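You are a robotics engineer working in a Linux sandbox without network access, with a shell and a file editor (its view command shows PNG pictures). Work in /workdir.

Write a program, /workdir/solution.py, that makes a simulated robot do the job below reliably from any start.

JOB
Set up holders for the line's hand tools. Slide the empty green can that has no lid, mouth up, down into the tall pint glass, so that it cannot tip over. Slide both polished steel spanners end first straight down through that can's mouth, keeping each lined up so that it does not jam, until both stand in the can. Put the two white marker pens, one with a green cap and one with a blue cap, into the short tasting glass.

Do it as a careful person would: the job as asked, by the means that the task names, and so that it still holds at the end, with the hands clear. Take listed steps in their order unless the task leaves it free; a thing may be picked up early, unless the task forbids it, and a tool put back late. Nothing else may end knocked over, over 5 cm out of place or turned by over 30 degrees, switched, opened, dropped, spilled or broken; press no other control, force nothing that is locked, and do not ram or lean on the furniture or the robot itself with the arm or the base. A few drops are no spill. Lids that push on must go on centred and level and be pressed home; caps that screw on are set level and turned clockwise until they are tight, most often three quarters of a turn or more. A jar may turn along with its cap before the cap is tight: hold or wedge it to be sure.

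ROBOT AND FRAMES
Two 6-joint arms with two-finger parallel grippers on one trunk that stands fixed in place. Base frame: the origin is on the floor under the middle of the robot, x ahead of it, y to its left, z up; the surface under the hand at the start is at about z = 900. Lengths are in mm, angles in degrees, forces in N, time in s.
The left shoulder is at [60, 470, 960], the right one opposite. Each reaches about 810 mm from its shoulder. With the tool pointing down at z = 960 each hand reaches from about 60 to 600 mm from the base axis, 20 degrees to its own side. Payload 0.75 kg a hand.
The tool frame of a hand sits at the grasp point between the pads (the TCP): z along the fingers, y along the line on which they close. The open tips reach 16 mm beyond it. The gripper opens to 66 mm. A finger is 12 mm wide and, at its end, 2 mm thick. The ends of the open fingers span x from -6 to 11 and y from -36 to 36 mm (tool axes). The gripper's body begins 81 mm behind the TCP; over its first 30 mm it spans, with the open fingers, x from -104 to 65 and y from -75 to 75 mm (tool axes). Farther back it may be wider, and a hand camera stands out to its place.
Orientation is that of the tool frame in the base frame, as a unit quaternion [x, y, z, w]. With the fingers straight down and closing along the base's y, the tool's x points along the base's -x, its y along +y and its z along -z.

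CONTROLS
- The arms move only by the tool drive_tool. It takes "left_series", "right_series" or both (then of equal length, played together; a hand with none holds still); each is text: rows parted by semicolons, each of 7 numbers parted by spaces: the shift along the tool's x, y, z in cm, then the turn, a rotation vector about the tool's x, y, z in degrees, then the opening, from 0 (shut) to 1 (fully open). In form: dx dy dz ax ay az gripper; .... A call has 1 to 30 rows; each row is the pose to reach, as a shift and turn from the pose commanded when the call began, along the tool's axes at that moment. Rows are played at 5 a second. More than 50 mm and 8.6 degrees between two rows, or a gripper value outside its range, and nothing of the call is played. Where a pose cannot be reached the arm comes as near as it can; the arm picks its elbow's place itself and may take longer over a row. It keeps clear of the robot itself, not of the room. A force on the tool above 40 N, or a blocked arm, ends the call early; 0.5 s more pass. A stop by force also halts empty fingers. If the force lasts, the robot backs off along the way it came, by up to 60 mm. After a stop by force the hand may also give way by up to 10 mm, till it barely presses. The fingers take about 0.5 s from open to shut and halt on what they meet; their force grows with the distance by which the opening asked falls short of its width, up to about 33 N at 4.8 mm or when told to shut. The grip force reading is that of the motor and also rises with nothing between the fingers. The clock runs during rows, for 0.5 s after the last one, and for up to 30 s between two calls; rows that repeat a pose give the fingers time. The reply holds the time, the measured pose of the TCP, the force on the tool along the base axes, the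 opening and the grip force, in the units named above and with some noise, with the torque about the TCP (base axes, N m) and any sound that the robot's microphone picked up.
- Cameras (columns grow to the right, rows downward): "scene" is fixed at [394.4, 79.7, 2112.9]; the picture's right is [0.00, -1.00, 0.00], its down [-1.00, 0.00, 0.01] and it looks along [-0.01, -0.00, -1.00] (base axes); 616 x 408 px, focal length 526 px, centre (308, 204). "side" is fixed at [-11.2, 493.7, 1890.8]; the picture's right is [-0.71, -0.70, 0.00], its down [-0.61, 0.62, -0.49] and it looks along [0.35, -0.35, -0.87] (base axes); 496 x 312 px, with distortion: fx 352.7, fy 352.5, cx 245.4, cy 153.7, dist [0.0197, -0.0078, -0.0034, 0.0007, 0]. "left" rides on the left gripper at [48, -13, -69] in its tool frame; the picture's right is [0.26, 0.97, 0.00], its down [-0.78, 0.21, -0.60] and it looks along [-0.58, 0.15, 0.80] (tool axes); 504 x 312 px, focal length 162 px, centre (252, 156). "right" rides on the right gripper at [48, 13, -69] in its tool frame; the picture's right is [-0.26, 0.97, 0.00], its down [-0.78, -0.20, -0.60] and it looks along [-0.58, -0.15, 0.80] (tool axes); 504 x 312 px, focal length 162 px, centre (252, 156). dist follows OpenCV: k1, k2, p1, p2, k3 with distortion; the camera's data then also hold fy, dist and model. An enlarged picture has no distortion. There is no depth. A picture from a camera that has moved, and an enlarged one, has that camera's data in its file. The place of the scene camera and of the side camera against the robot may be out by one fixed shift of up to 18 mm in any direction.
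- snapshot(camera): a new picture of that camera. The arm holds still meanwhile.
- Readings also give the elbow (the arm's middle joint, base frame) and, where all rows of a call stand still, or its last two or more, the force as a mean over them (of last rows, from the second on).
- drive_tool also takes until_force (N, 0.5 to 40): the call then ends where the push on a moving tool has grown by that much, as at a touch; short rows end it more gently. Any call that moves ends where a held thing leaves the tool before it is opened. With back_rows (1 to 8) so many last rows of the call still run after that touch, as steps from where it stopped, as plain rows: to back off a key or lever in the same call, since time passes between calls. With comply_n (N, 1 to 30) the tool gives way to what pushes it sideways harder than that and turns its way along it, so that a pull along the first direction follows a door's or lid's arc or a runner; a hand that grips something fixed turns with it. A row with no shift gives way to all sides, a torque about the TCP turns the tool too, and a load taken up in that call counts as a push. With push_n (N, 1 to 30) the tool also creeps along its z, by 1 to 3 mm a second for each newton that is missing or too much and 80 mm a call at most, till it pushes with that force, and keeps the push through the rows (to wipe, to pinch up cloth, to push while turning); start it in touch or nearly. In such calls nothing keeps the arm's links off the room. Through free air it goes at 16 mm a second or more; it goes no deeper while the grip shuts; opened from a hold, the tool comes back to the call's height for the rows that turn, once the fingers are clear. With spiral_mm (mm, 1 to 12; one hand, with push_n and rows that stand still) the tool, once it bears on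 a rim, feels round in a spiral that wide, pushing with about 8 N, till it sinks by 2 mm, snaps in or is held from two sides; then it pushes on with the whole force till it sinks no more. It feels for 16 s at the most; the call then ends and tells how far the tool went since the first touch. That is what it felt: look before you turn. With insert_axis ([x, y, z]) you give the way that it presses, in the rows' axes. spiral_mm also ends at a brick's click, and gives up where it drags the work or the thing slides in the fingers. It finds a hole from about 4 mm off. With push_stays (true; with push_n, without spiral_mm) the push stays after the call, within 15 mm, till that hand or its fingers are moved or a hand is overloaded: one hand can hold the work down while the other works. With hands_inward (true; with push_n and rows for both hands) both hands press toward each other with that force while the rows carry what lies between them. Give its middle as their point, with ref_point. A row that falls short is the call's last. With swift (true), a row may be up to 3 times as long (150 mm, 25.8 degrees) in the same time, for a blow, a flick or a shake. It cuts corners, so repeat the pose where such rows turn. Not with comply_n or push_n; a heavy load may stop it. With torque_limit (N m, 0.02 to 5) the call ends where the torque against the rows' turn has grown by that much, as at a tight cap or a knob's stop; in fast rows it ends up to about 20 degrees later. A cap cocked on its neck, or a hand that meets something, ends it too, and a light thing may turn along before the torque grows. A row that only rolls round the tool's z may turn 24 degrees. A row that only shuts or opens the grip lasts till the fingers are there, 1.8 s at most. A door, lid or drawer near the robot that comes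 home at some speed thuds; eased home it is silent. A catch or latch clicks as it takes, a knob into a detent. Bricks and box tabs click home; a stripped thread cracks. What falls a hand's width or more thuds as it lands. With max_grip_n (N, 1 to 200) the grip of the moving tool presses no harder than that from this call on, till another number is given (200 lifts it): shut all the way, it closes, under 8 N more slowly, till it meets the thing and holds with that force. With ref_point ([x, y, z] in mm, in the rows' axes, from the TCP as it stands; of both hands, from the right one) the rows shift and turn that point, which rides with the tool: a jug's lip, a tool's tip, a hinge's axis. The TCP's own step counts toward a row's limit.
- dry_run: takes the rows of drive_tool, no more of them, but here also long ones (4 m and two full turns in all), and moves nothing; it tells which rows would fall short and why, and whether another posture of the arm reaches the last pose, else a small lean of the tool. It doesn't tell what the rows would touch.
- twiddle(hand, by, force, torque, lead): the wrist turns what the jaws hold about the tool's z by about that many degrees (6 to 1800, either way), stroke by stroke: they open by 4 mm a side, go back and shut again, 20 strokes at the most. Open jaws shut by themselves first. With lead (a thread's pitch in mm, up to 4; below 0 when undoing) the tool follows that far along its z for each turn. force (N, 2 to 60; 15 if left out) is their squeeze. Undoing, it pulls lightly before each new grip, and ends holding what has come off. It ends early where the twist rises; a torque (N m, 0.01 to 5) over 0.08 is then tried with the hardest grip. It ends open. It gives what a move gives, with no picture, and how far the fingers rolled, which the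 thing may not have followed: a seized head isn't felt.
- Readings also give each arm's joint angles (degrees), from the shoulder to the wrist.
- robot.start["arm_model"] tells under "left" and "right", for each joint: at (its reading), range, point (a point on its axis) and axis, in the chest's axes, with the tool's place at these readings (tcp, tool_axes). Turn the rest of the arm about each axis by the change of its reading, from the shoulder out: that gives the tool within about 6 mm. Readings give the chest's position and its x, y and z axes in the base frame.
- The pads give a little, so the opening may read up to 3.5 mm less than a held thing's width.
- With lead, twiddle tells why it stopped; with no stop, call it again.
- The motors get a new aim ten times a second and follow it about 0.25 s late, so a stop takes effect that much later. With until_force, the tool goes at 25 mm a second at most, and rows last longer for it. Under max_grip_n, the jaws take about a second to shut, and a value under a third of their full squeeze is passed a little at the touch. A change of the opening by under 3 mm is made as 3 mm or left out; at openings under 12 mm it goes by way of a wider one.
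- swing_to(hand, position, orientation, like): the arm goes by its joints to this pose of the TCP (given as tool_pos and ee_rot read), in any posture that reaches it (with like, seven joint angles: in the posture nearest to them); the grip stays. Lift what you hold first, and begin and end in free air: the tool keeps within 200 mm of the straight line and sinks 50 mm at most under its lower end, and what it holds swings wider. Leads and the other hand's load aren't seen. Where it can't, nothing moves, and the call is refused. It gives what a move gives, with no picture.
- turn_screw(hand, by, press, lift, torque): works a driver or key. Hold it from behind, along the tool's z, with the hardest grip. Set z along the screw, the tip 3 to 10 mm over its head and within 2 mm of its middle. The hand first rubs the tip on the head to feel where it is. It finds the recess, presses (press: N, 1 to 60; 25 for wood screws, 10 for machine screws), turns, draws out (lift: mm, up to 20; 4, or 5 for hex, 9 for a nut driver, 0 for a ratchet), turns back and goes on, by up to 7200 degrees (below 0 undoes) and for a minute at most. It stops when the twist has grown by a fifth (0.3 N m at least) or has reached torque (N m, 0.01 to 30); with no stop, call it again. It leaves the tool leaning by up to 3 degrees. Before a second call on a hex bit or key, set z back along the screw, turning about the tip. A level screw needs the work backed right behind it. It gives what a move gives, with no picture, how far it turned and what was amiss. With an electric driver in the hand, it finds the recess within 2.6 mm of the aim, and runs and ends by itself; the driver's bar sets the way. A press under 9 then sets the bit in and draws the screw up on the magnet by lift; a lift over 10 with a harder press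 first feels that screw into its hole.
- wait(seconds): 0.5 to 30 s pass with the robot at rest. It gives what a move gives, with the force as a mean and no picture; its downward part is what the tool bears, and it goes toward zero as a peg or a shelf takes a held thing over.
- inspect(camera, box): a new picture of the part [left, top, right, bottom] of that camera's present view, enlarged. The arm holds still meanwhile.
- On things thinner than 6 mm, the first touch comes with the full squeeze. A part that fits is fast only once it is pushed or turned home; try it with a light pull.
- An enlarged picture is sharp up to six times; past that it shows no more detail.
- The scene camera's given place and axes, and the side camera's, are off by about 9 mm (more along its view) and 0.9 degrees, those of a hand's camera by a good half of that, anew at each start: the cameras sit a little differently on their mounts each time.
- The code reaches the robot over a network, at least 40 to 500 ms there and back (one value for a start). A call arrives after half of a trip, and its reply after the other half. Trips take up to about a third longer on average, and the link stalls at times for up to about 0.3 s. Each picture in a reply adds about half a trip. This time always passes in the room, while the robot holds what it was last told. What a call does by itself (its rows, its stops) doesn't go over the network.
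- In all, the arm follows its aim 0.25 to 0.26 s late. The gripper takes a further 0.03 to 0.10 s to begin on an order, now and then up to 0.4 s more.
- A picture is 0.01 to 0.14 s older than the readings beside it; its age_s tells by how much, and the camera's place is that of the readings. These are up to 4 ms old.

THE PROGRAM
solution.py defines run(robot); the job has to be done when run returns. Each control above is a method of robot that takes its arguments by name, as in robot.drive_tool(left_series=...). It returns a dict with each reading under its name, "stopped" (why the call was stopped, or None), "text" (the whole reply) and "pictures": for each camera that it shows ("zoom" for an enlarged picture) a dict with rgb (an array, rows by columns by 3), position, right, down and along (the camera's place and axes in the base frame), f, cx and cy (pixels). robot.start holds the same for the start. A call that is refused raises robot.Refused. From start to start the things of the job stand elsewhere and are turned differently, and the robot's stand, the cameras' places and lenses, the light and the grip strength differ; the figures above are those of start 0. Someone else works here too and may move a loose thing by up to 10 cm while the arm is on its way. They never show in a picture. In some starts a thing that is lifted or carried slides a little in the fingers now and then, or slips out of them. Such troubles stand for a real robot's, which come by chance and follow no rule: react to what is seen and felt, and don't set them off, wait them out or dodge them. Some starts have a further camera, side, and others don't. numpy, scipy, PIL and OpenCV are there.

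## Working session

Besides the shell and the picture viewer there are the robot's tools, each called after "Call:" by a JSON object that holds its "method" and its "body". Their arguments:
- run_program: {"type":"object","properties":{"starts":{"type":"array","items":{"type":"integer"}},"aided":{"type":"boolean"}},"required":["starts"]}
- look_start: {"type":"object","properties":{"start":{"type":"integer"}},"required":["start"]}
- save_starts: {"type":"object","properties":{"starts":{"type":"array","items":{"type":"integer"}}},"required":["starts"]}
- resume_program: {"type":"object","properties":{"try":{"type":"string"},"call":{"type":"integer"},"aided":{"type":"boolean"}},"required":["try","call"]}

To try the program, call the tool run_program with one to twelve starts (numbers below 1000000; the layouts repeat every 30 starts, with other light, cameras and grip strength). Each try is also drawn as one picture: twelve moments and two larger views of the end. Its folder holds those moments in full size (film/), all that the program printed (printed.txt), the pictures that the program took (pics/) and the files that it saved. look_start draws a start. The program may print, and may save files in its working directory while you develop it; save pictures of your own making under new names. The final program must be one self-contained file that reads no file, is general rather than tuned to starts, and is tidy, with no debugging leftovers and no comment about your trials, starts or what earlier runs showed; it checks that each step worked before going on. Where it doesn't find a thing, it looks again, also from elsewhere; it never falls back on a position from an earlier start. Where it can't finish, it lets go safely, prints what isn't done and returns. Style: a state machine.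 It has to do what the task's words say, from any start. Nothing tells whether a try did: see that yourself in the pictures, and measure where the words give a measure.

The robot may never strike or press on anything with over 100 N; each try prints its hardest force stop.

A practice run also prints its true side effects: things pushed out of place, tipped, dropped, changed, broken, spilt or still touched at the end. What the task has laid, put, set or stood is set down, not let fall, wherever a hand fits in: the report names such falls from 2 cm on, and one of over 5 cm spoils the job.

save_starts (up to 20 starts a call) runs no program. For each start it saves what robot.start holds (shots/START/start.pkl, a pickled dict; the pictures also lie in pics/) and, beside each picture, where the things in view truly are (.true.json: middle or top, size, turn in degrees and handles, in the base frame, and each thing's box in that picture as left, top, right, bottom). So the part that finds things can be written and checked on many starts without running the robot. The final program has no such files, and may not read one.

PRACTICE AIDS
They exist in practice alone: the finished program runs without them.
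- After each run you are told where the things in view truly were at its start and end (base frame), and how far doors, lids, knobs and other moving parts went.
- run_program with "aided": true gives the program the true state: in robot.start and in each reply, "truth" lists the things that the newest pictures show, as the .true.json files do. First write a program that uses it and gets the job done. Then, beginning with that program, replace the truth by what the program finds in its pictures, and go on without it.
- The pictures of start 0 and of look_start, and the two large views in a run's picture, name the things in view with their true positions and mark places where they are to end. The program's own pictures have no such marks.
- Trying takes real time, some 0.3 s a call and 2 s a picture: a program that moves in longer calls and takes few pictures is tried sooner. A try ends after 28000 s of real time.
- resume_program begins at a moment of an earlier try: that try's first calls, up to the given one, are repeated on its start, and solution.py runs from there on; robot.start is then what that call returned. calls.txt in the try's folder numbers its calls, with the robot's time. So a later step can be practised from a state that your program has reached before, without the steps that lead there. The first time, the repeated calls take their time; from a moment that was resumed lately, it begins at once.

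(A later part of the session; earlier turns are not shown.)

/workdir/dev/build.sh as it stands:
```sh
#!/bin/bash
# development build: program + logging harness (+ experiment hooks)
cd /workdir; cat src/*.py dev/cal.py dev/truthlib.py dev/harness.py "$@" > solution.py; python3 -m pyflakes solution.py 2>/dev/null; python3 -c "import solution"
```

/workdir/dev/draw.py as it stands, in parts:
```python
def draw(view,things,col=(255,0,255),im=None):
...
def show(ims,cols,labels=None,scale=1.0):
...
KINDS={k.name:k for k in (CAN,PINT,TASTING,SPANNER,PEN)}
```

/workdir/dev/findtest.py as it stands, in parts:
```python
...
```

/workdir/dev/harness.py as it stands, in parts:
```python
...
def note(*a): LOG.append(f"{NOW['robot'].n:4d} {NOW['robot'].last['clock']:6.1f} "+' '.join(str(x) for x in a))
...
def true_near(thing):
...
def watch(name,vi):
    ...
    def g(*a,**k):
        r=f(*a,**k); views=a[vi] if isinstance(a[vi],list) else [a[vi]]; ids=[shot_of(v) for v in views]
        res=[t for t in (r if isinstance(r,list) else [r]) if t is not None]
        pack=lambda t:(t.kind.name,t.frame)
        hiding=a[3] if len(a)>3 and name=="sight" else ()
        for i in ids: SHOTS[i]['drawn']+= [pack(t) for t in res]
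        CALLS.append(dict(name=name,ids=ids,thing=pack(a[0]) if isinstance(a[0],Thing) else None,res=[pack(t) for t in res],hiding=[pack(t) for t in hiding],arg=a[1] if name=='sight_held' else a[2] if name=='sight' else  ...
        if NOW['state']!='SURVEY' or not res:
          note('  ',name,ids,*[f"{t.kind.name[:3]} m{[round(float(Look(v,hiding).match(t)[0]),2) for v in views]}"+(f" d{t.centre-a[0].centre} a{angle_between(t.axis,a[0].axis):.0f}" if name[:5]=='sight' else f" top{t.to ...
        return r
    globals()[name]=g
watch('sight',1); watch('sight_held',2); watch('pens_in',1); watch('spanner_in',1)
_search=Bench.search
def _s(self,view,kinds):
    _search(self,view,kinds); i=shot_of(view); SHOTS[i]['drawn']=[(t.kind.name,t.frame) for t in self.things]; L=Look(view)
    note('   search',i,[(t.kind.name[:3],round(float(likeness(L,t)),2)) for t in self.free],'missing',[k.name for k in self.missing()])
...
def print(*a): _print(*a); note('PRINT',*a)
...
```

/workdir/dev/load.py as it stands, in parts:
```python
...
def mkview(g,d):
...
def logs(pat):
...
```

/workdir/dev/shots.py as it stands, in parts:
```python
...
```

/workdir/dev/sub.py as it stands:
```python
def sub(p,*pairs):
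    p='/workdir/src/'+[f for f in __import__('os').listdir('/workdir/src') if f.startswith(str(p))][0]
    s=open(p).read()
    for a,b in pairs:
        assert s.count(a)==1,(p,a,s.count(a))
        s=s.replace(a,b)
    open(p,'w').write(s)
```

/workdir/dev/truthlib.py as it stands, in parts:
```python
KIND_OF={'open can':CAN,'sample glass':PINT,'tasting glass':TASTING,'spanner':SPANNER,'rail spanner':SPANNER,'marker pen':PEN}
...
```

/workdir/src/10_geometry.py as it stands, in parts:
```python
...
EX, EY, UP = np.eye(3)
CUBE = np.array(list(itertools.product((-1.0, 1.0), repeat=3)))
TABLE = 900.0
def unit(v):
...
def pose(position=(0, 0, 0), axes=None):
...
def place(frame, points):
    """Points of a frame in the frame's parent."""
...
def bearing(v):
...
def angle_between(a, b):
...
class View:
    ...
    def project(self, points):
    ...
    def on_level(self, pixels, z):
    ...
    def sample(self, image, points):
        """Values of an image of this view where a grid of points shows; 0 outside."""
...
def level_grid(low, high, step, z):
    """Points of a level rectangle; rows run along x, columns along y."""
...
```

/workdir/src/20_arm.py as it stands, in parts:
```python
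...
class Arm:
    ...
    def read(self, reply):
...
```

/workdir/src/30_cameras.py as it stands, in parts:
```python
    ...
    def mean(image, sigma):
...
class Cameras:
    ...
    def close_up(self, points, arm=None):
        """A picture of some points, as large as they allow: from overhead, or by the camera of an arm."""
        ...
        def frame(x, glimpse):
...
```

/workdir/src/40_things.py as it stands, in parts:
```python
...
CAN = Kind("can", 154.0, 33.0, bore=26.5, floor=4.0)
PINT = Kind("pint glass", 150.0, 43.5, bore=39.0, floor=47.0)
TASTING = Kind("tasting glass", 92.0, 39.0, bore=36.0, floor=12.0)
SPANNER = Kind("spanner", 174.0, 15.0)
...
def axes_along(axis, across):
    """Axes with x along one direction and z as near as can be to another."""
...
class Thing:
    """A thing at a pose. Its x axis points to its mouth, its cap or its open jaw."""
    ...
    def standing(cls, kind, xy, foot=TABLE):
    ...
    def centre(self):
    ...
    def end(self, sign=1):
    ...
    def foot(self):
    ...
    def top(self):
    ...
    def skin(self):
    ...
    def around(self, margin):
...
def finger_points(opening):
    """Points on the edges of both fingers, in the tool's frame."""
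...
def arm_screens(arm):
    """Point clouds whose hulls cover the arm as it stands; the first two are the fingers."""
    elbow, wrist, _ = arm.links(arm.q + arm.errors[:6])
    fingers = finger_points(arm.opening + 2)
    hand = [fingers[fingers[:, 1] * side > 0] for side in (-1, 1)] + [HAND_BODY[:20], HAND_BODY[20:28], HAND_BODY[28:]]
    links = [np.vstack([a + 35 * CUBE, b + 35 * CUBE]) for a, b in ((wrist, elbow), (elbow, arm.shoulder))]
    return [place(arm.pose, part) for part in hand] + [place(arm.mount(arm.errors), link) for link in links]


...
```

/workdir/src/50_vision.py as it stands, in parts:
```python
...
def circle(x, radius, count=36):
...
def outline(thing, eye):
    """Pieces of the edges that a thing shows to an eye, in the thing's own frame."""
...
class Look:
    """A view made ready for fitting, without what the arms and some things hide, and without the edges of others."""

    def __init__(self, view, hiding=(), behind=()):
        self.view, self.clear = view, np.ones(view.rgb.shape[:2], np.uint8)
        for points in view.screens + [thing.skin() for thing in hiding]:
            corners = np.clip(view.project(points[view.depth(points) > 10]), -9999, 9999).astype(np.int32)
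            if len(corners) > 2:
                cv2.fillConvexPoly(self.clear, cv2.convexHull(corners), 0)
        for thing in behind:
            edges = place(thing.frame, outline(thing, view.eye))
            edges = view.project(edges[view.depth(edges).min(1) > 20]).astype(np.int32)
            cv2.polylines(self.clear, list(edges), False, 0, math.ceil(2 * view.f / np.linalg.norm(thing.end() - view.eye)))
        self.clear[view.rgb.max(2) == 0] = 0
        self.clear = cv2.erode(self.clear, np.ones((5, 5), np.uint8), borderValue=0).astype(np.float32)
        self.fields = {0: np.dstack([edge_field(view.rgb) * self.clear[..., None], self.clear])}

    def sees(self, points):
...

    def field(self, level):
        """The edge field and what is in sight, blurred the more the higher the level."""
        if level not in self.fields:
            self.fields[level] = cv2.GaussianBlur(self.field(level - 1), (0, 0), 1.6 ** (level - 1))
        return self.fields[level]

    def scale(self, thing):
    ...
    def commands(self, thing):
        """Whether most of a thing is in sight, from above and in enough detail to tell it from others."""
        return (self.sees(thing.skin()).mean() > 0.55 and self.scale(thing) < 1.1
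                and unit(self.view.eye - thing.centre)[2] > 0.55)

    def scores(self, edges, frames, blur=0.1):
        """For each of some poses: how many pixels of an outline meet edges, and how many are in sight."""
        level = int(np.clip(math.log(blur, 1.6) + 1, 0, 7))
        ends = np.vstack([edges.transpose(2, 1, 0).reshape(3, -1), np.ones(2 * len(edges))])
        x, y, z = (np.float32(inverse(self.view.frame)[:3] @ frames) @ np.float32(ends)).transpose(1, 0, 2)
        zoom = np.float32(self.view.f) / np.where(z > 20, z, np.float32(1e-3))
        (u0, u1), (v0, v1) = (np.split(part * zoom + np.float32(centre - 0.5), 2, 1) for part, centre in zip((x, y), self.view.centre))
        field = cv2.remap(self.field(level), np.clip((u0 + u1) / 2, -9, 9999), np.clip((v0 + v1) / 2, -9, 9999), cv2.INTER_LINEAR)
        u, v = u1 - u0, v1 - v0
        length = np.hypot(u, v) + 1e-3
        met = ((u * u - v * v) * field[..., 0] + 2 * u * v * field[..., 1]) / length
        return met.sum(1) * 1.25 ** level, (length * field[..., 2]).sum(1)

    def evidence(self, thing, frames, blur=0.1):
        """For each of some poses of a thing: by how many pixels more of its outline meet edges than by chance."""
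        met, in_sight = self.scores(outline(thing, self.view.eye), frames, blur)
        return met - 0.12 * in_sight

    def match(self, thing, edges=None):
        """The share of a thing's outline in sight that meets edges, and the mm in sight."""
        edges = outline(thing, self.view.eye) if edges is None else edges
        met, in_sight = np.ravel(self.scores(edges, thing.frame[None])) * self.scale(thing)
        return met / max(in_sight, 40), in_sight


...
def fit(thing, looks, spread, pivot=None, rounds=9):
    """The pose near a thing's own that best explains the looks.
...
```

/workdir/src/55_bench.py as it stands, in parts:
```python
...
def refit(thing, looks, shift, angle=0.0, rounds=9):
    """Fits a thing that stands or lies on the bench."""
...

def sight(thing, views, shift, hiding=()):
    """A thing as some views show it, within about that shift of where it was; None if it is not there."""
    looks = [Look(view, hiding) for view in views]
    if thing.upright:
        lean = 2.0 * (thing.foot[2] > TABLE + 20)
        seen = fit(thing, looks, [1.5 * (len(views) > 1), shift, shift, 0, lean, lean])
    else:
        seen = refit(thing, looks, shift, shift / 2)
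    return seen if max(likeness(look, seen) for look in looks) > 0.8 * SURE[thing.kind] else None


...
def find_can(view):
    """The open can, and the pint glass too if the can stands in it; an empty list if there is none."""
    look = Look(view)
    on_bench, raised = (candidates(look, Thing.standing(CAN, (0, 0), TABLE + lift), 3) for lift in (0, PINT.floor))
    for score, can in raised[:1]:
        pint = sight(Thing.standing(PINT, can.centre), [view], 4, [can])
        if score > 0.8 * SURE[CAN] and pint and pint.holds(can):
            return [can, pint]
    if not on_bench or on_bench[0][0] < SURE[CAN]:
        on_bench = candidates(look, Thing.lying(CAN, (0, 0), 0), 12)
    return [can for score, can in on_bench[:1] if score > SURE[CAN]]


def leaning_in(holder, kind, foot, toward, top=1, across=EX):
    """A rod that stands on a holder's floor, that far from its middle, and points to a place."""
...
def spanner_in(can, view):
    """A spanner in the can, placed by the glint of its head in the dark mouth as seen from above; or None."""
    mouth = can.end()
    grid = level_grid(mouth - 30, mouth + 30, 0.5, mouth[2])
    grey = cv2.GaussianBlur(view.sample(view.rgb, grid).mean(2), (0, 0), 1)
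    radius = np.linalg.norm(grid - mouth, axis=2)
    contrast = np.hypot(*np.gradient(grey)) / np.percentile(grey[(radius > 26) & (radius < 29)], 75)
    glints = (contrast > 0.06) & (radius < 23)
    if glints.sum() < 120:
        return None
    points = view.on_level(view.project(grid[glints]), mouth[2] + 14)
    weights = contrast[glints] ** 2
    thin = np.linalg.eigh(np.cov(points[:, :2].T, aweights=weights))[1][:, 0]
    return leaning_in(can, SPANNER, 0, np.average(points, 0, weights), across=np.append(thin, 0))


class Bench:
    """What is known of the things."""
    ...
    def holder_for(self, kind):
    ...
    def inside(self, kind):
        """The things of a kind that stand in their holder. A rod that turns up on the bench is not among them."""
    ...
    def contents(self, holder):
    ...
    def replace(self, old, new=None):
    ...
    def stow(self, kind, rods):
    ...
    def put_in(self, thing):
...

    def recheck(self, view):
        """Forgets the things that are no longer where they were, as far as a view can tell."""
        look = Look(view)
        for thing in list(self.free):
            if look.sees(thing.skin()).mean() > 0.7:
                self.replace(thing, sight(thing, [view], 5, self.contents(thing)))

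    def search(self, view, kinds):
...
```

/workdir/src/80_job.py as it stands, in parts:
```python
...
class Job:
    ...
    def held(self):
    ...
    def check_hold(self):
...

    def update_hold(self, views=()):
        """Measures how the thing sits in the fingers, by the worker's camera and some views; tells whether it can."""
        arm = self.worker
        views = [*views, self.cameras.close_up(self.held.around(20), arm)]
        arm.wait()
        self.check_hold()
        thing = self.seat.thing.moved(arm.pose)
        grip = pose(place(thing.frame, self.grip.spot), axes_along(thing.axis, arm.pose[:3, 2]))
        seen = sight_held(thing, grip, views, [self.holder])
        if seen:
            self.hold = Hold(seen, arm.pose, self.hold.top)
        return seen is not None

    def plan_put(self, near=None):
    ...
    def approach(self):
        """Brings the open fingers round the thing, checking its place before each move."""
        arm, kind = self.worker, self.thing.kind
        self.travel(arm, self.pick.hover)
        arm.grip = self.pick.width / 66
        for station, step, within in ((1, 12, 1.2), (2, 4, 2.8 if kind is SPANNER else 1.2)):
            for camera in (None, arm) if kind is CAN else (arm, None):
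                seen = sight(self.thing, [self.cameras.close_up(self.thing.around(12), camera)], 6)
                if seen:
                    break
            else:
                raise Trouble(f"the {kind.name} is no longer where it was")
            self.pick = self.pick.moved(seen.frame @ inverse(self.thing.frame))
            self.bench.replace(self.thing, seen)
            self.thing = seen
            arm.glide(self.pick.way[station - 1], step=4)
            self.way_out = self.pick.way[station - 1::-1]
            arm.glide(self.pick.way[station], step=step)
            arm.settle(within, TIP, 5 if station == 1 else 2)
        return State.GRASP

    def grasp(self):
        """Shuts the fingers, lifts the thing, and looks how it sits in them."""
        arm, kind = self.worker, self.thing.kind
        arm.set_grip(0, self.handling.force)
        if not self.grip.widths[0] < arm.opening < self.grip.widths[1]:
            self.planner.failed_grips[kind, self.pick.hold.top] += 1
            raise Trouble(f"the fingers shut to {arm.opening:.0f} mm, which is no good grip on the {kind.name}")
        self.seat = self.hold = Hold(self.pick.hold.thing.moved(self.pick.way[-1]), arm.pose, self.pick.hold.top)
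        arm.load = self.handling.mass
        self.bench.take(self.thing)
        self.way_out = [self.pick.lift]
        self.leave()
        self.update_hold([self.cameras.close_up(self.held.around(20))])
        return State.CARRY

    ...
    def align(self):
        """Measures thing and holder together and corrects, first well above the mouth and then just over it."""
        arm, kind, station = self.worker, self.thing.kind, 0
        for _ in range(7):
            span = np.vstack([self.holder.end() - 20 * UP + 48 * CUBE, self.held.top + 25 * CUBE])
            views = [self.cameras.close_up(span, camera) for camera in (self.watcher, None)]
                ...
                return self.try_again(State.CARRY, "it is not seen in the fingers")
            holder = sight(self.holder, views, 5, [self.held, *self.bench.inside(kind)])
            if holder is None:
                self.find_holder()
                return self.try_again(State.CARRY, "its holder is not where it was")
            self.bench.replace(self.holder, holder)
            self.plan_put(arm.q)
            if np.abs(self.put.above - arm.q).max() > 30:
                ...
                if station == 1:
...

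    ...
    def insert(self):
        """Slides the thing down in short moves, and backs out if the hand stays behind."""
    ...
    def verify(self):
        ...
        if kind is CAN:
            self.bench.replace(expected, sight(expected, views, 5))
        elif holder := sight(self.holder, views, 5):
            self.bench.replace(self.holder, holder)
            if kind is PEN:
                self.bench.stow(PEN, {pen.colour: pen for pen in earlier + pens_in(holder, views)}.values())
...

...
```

View /workdir/view/a.png

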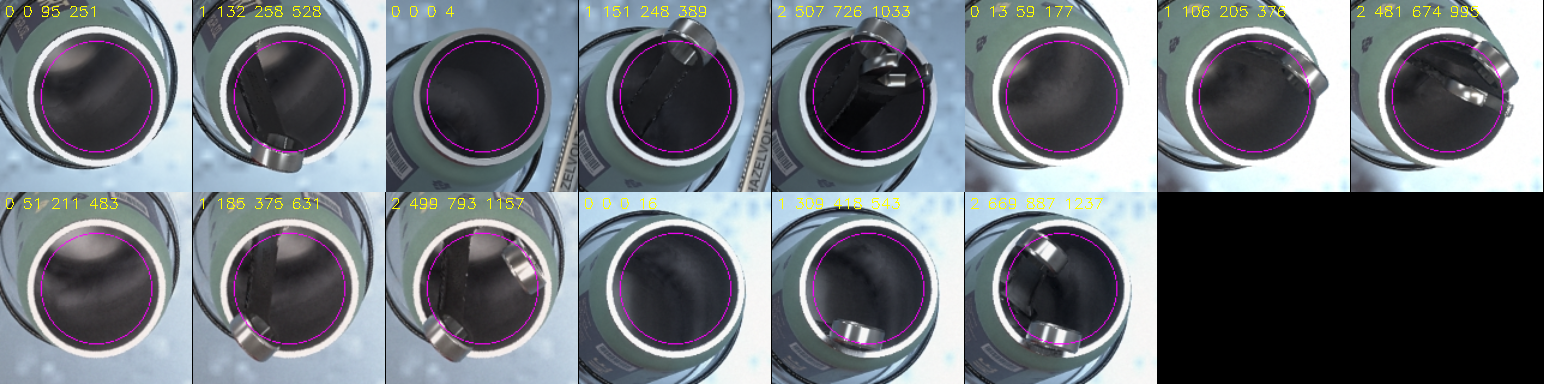

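```bash
cd /workdir; python3 dev/shots.py 023_start4 38 1 0.8
```

```text
(no output)
```

View /workdir/view/a.png

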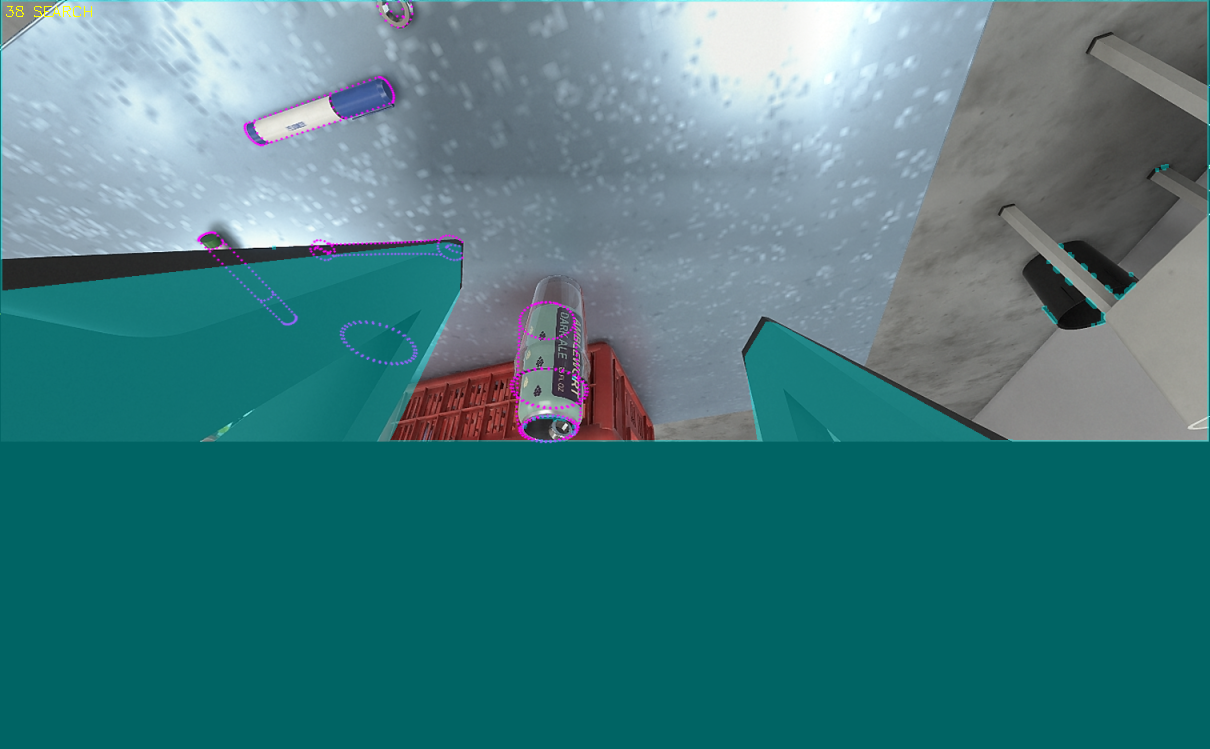

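```bash
cd /workdir; cat > /tmp/g.py <<'EOF'
import sys; sys.path.insert(0,'/workdir/dev')
from heldtest import *
(n,d),=logs('023_start4'); ims=[]
for i in (16,21,37,42):
    s=d['shots'][i]; v=mkview(globals(),s['view']); T=[Thing(KINDS[k],f) for k,f in s['drawn'] if k=='spanner']
    t=min(T,key=lambda t:t.centre[0]); print(t.centre,bearing(t.axis),t.frame[2,2],[(x['centre'],x['yaw']) for x in s['truth'] if x['name']=='rail spanner'])
    u,w=v.project(t.centre).astype(int)
    ims.append(cv2.resize(draw(v,[t])[max(w-130,0):w+130,max(u-130,0):u+130],None,fx=1.4,fy=1.4))
show(ims,4,None or ['']*4,1.0)
EOF
python3 /tmp/g.py
```

```text
[339.81 194.44 904.5 ] 108.45873015792655 1.0 [([344.0, 194.0, 904.0], 109.0)]
[332.57 189.08 904.5 ] 121.0847058411813 0.9999999999999999 [([337.0, 188.0, 904.0], 122.0)]
[332.59 189.11 904.5 ] 121.04127877622271 0.9999999999999998 [([337.0, 188.0, 904.0], 122.0)]
[401.34 167.1  904.5 ] 121.87346507819375 1.0 [([406.0, 167.0, 904.0], 123.0)]
```

View /workdir/view/a.png

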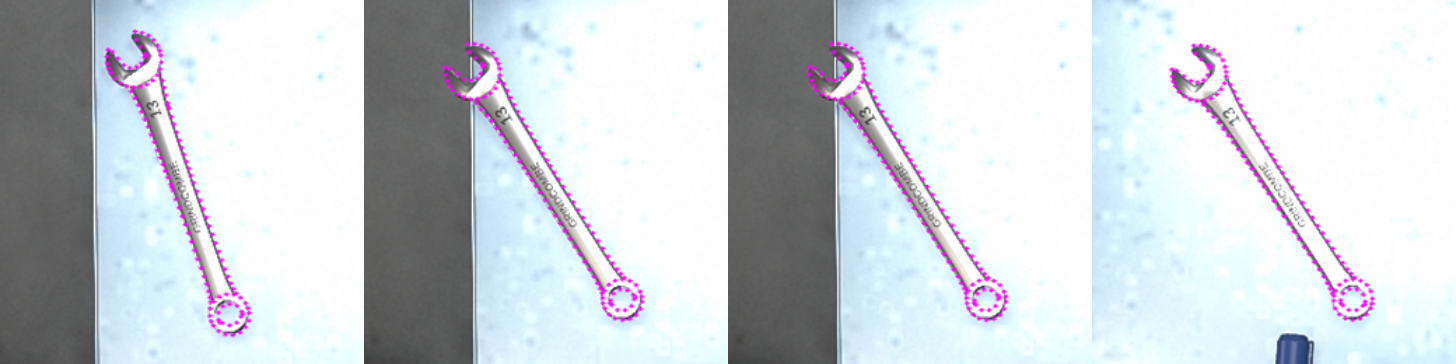

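```bash
cd /workdir; cat > /tmp/e.py <<'EOF'
import sys; sys.path.insert(0,'/workdir/dev')
from sub import sub
sub(50,('''    """A view made ready for fitting, without what the arms and some things hide, and without the edges of others."""

    def __init__(self, view, hiding=(), behind=()):
        self.view, self.clear = view, np.ones(view.rgb.shape[:2], np.uint8)
''','''    """A view made ready for fitting.

    It leaves out what the arms and some things hide, the edges of things behind, and all under a level."""

    def __init__(self, view, hiding=(), behind=(), level=0.0):
        self.view, self.level = view, level
        self.clear = 1 - cv2.morphologyEx(np.uint8(view.rgb.max(2) == 0), cv2.MORPH_OPEN, np.ones((21, 21)))
'''),
('''        self.clear[view.rgb.max(2) == 0] = 0
''',''),
('''    def field(self, level):
        """The edge field and what is in sight, blurred the more the higher the level."""
        if level not in self.fields:
            self.fields[level] = cv2.GaussianBlur(self.field(level - 1), (0, 0), 1.6 ** (level - 1))
        return self.fields[level]
''','''    def outline(self, thing):
        edges = outline(thing, self.view.eye)
        shown = place(thing.frame, edges[:, 0])[:, 2] > self.level
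        return edges[shown] if shown.any() else edges

    def field(self, stage):
        """The edge field and what is in sight, blurred the more the higher the stage."""
        if stage not in self.fields:
            self.fields[stage] = cv2.GaussianBlur(self.field(stage - 1), (0, 0), 1.6 ** (stage - 1))
        return self.fields[stage]
'''),
('level = int(np.clip(math.log(blur, 1.6) + 1, 0, 7))','stage = int(np.clip(math.log(blur, 1.6) + 1, 0, 7))'),
('cv2.remap(self.field(level),','cv2.remap(self.field(stage),'),('1.25 ** level','1.25 ** stage'),
('self.scores(outline(thing, self.view.eye), frames, blur)','self.scores(self.outline(thing), frames, blur)'),
('edges = outline(thing, self.view.eye) if edges is None else edges','edges = self.outline(thing) if edges is None else edges'),
('self.sees(thing.skin()).mean() > 0.55','self.sees(thing.around(6)).mean() > 0.66'))
sub(40,('''    fingers = finger_points(arm.opening + 2)
''','''    fingers = np.vstack([finger_points(arm.opening + 2) + [2, 1, 1] * corner for corner in CUBE])
'''))
sub(55,('''def sight(thing, views, shift, hiding=()):
    """A thing as some views show it, within about that shift of where it was; None if it is not there."""
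    looks = [Look(view, hiding) for view in views]
    if thing.upright:
        lean = 2.0 * (thing.foot[2] > TABLE + 20)
        seen = fit(thing, looks, [1.5 * (len(views) > 1), shift, shift, 0, lean, lean])
    else:
        seen = refit(thing, looks, shift, shift / 2)
''','''def sight(thing, views, hiding=(), level=0.0):
    """A thing as some views show it above a level, close to where it was; None if it is not there."""
    looks = [Look(view, hiding, level=level) for view in views]
    seen = fit(thing, looks, [1.5 * (len(views) > 1), 5, 5, 0, 0, 0]) if thing.upright else refit(thing, looks, 6, 3)
'''),
('sight(Thing.standing(PINT, can.centre), [view], 4, [can])','sight(Thing.standing(PINT, can.centre), [view], [can])'),
('''    """A spanner in the can, placed by the glint of its head in the dark mouth as seen from above; or None."""
    mouth = can.end()
    grid = level_grid(mouth - 30, mouth + 30, 0.5, mouth[2])
    grey = cv2.GaussianBlur(view.sample(view.rgb, grid).mean(2), (0, 0), 1)
    radius = np.linalg.norm(grid - mouth, axis=2)
    contrast = np.hypot(*np.gradient(grey)) / np.percentile(grey[(radius > 26) & (radius < 29)], 75)
    glints = (contrast > 0.06) & (radius < 23)
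    if glints.sum() < 120:
''','''    """A spanner in the can, placed by the glint of its head over the dark mouth and the even rim; or None."""
    mouth = can.end()
    grid = level_grid(mouth - 32.2, mouth + 32.2, 0.5, mouth[2])
    grey = cv2.GaussianBlur(view.sample(view.rgb, grid).mean(2), (0, 0), 1)
    x, y, _ = np.moveaxis(grid - mouth, -1, 0)
    radius = np.hypot(x, y)
    dx, dy = np.gradient(grey / np.percentile(grey[(radius > 26) & (radius < 29)], 75))
    contrast = np.where(radius < 22, np.hypot(dx, dy), np.abs(x * dy - y * dx) / radius)
    glints = (contrast > 0.06) & (radius < 30)
    if glints.sum() < 80:
'''),
('''    def recheck(self, view):''','''    def confirm(self, thing, views, hiding=()):
        """A thing as some views show it, noted in its place; None, with nothing changed, if they do not show it.

        The foot of a can in the pint glass wedges in the middle of the glass."""
        glass = self.holder_for(CAN) if thing in self.inside(CAN) else None
        seen = sight(thing, views, [*hiding, *self.contents(thing)], glass.top[2] if glass else 0.0)
        if seen and glass:
            axis = unit(seen.top - glass.foot - PINT.floor * UP)
            seen = Thing(CAN, pose(seen.top - axis * CAN.length / 2, axes_along(axis, EX)))
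        self.replace(thing, seen or thing)
        return seen

    def recheck(self, view):'''),
('''            if look.sees(thing.skin()).mean() > 0.7:
                self.replace(thing, sight(thing, [view], 5, self.contents(thing)))
''','''            if look.sees(thing.skin()).mean() > 0.7 and not self.confirm(thing, [view]):
                self.replace(thing)
'''),
('''        for thing in list(self.free):
''','''        for thing in sorted(self.free, key=lambda thing: thing.kind is CAN):
'''))
sub(80,('''                seen = sight(self.thing, [self.cameras.close_up(self.thing.around(12), camera)], 6)
''','''                seen = self.bench.confirm(self.thing, [self.cameras.close_up(self.thing.around(12), camera)])
'''),('''            self.bench.replace(self.thing, seen)
''',''),
('''        self.update_hold([self.cameras.close_up(self.held.around(20))])
''','''        self.check_hold()
'''),
('''"""Shuts the fingers, lifts the thing, and looks how it sits in them."""''','''"""Shuts the fingers, lifts the thing, and checks by the opening that they hold it."""'''),
('''    def update_hold(self, views=()):''','''    def update_hold(self, views):'''),
('''            holder = sight(self.holder, views, 5, [self.held, *self.bench.inside(kind)])
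            if holder is None:
''','''            if not self.bench.confirm(self.holder, views, [self.held]):
'''),('''            self.bench.replace(self.holder, holder)
            self.plan_put(arm.q)''','''            self.plan_put(arm.q)'''),
('''            self.bench.replace(expected, sight(expected, views, 5))
        elif holder := sight(self.holder, views, 5):
            self.bench.replace(self.holder, holder)
''','''            if not self.bench.confirm(expected, views):
                self.bench.replace(expected)
        elif holder := self.bench.confirm(self.holder, views):
'''))
EOF
python3 /tmp/e.py
python3 - <<'EOF'
import re
p='/workdir/dev/harness.py'; s=open(p).read()
s=s.replace('''hiding=a[3] if len(a)>3 and name=="sight" else ()''','''hiding=a[2] if len(a)>2 and name=="sight" else ()''').replace("else a[2] if name=='sight' else None","else a[3] if name=='sight' and len(a)>3 else None")
s=s.replace('''def _s(self,view,kinds):''','''_confirm=Bench.confirm
def _c(self,thing,*a):
    r=_confirm(self,thing,*a)
    if r and r in self.inside(CAN): note('   nested',true_near(r),'lean',round(angle_between(r.axis,UP),1))
    return r
Bench.confirm=_c
def _s(self,view,kinds):''')
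open(p,'w').write(s)
EOF
cat > /tmp/g.py <<'EOF'
import sys; sys.path.insert(0,'/workdir/dev')
from heldtest import *
ims=[];lab=[]
for n,d in logs('02[2-9]*'):
    pint=[Thing(PINT,c['res'][0][1]) for c in d['calls'] if c['name']=='sight' and c['res'] and c['res'][0][0]=='pint glass' and c['state']=='ALIGN'][-1]
    for c in d['calls']:
        if c['state']=='VERIFY' and c['name']=='sight' and c['res'] and c['res'][0][0]=='can':
            can=Thing(CAN,c['res'][0][1]); s=d['shots'][c['ids'][0]]; vs=[mkview(globals(),d['shots'][i]['view']) for i in c['ids']]; view=vs[0]
            b=Bench(); b.free=[pint,can]; old=can; can=b.confirm(can,vs); can=b.confirm(can,vs)
            tc,tp=[[t['centre'] for t in s['truth'] if KIND_OF.get(t['name']) is K][0] for K in (CAN,PINT)]
            k=sum(KIND_OF.get(t['name']) is SPANNER and t['centre'][2]>1000 for t in s['truth'])
            mouth=can.end(); grid = level_grid(mouth - 40, mouth + 40, 0.5, mouth[2])
            rgb=view.sample(view.rgb, grid); grey = cv2.GaussianBlur(rgb.mean(2), (0, 0), 1)
            x,y,_=np.moveaxis(grid-mouth,-1,0); radius=np.hypot(x,y)+1e-6
            dx, dy = np.gradient(grey / np.percentile(grey[(radius > 26) & (radius < 29)], 75))
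            contrast = np.where(radius < 22, np.hypot(dx, dy), np.abs(x * dy - y * dx) / radius)
            im=rgb.copy(); im[(np.abs(radius-28)<.2)]=(255,0,255); im[(contrast>0.06)&(radius<30)]=(255,255,0)
            sp=spanner_in(can,view)
            if sp:
                u=(view.on_level(view.project(sp.top),mouth[2])-mouth+40)[:2]*2; cv2.circle(im,(int(u[1]),int(u[0])),4,(255,0,0),-1)
            print(n,k,'old',(tc-tp)-(old.centre-pint.centre),'new',(tc-tp)-(can.centre-pint.centre),[round(Look(v,level=1050).match(can)[0],2) for v in vs])
            ims.append(cv2.resize(im,None,fx=1.2,fy=1.2)); lab.append(f"{k} {((contrast>0.06)&(radius<30)).sum()} {((contrast>0.08)&(radius<30)).sum()}")
show(ims,8,lab,1.0)
EOF
python3 /tmp/g.py
```

```text
Traceback (most recent call last):
  File "/tmp/g.py", line 21, in <module>
    print(n,k,'old',(tc-tp)-(old.centre-pint.centre),'new',(tc-tp)-(can.centre-pint.centre),[round(Look(v,level=1050).match(can)[0],2) for v in vs])
                     ~~^~~
TypeError: unsupported operand type(s) for -: 'list' and 'list'
```

View /workdir/view/a.png

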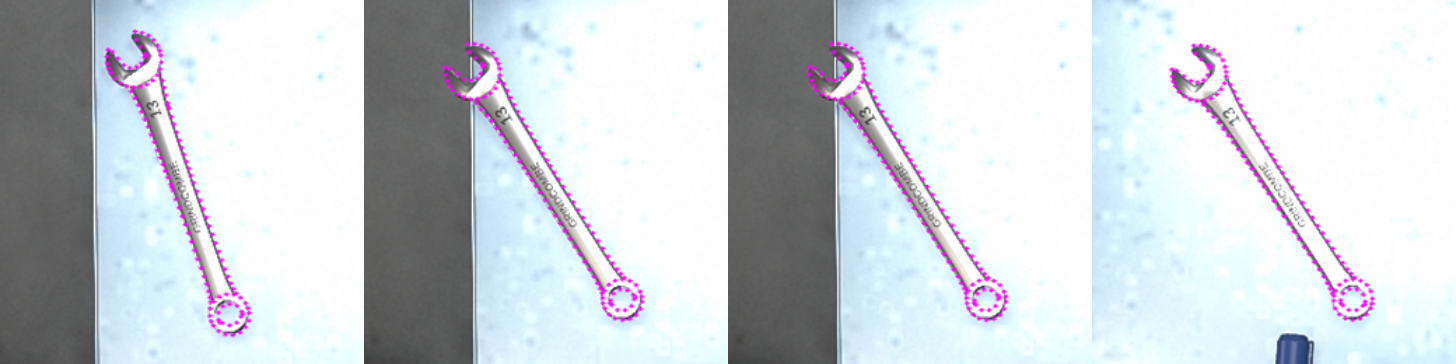

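```bash
cd /workdir; sed -i "s/tc,tp=\[\[t\['centre'\]/tc,tp=[[np.array(t['centre'])/" /tmp/g.py; python3 /tmp/g.py
```

```text
022_start3 0 old [3.53 3.82 0.97] new [-0.25  0.96  2.35] [np.float64(0.61), np.float64(0.49)]
022_start3 1 old [-1.54  1.49  2.88] new [-0.51  1.13  2.66] [np.float64(0.52), np.float64(0.43)]
023_start2 0 old [-0.42  0.52  1.4 ] new [0.16 0.37 1.22] [np.float64(0.55), np.float64(0.46)]
023_start2 1 old [-0.51 -0.08  1.16] new [-0.17 -0.08  0.67] [np.float64(0.48), np.float64(0.36)]
023_start2 2 old [-0.02  0.42  0.97] new [ 0.43 -0.31  0.51] [np.float64(0.49), np.float64(0.29)]
023_start4 0 old [-0.16  0.84  1.35] new [-0.5  -0.17  1.82] [np.float64(0.53), np.float64(0.49)]
023_start4 1 old [4.44 3.48 0.38] new [-0.06 -0.76  1.06] [np.float64(0.49), np.float64(0.43)]
023_start4 2 old [4.28 3.39 0.5 ] new [-0.14 -0.9   0.94] [np.float64(0.44), np.float64(0.34)]
023_start5 0 old [ 4.66  1.74 -1.59] new [ 0.02  1.11 -0.15] [np.float64(0.63), np.float64(0.4)]
023_start5 1 old [ 4.21  2.21 -0.97] new [-0.27  1.26  0.83] [np.float64(0.52), np.float64(0.4)]
023_start5 2 old [ 4.43  1.99 -0.7 ] new [ 0.4   0.7  -1.18] [np.float64(0.43), np.float64(0.34)]
023_start7 0 old [0.16 0.55 2.28] new [0.49 0.15 2.03] [np.float64(0.57), np.float64(0.46)]
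023_start7 1 old [-0.3  -0.15  1.99] new [-0.29 -0.37  1.95] [np.float64(0.58), np.float64(0.44)]
023_start7 2 old [-0.5   0.43  1.16] new [-0.28 -0.08  1.17] [np.float64(0.48), np.float64(0.31)]
```

View /workdir/view/a.png

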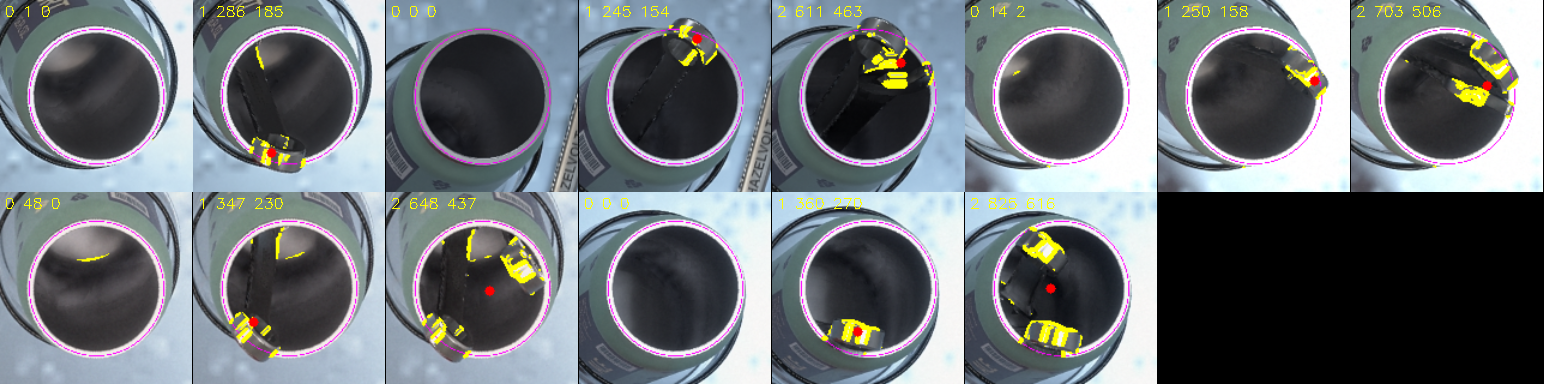

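```bash
cd /workdir; cat > /tmp/e.py <<'EOF'
import sys; sys.path.insert(0,'/workdir/dev')
from sub import sub
sub(55,('''def spanner_in(can, view):
    """A spanner in the can, placed by the glint of its head over the dark mouth and the even rim; or None."""
''','''def glints_in(can, view):
    """Points where steel stands out over the can's dark mouth and even rim, as seen from above."""
'''),
('''    glints = (contrast > 0.06) & (radius < 30)
    if glints.sum() < 80:
        return None
    points = view.on_level(view.project(grid[glints]), mouth[2] + 14)
    weights = contrast[glints] ** 2
    thin = np.linalg.eigh(np.cov(points[:, :2].T, aweights=weights))[1][:, 0]
    return leaning_in(can, SPANNER, 0, np.average(points, 0, weights), across=np.append(thin, 0))
''','''    return view.on_level(view.project(grid[(contrast > 0.08) & (radius < 30)]), mouth[2] + 14)


def spanner_in(can, glints):
    """A spanner that stands in the can, with its head at some glints."""
    middle = np.median(glints, 0)
    head = glints[np.argsort(np.linalg.norm(glints - middle, axis=1))[:int(0.85 * len(glints))]]
    thin = np.linalg.eigh(np.cov(head[:, :2].T))[1][:, 0]
    return leaning_in(can, SPANNER, 0, head.mean(0), across=np.append(thin, 0))
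'''))
sub(80,('''                spanner = spanner_in(holder, views[0])
                self.bench.stow(SPANNER, earlier + [spanner] if spanner else earlier)
''','''                glints = glints_in(holder, views[0])
                self.bench.stow(SPANNER, earlier)
                if len(glints) > 60 + self.glints * len(earlier):
                    self.bench.put_in(expected if earlier else spanner_in(holder, glints))
                    self.glints = len(glints) / (len(earlier) + 1)
'''),
('''        self.attempts = collections.Counter()
''','''        self.glints = 0                             # how many a spanner in the can has shown
        self.attempts = collections.Counter()
'''))
EOF
python3 /tmp/e.py; python3 - <<'EOF'
p='/workdir/dev/harness.py'; s=open(p).read()
s=s.replace("; watch('spanner_in',1)","""
_gl=glints_in
def glints_in(can,view):
    r=_gl(can,view); note('   glints_in',len(r)); return r""")
open(p,'w').write(s)
EOF
python3 dev/findtest.py '023*'; dev/build.sh
```

```text
023_start2 5.1 [('can', 0.61, 3), ('pin', 0.64, 3), ('tas', 0.66, 5), ('pen', 0.73, 5), ('pen', 0.47, 4), ('spa', 0.51, 3), ('spa', 0.48, 1)] []
023_start4 4.9 [('can', 0.53, 5), ('pin', 0.63, 7), ('tas', 0.73, 7), ('pen', 0.69, 8), ('pen', 0.62, 8), ('spa', 0.61, 6), ('spa', 0.6, 4)] []
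023_start5 4.9 [('can', 0.48, 4), ('pin', 0.64, 5), ('tas', 0.75, 3), ('pen', 0.63, 4), ('pen', 0.62, 6), ('spa', 0.55, 5), ('spa', 0.52, 5)] []
023_start7 4.7 [('can', 0.61, 6), ('pin', 0.58, 6), ('tas', 0.7, 8), ('pen', 0.53, 6), ('pen', 0.5, 5), ('spa', 0.52, 5), ('spa', 0.31, 6)] []
```

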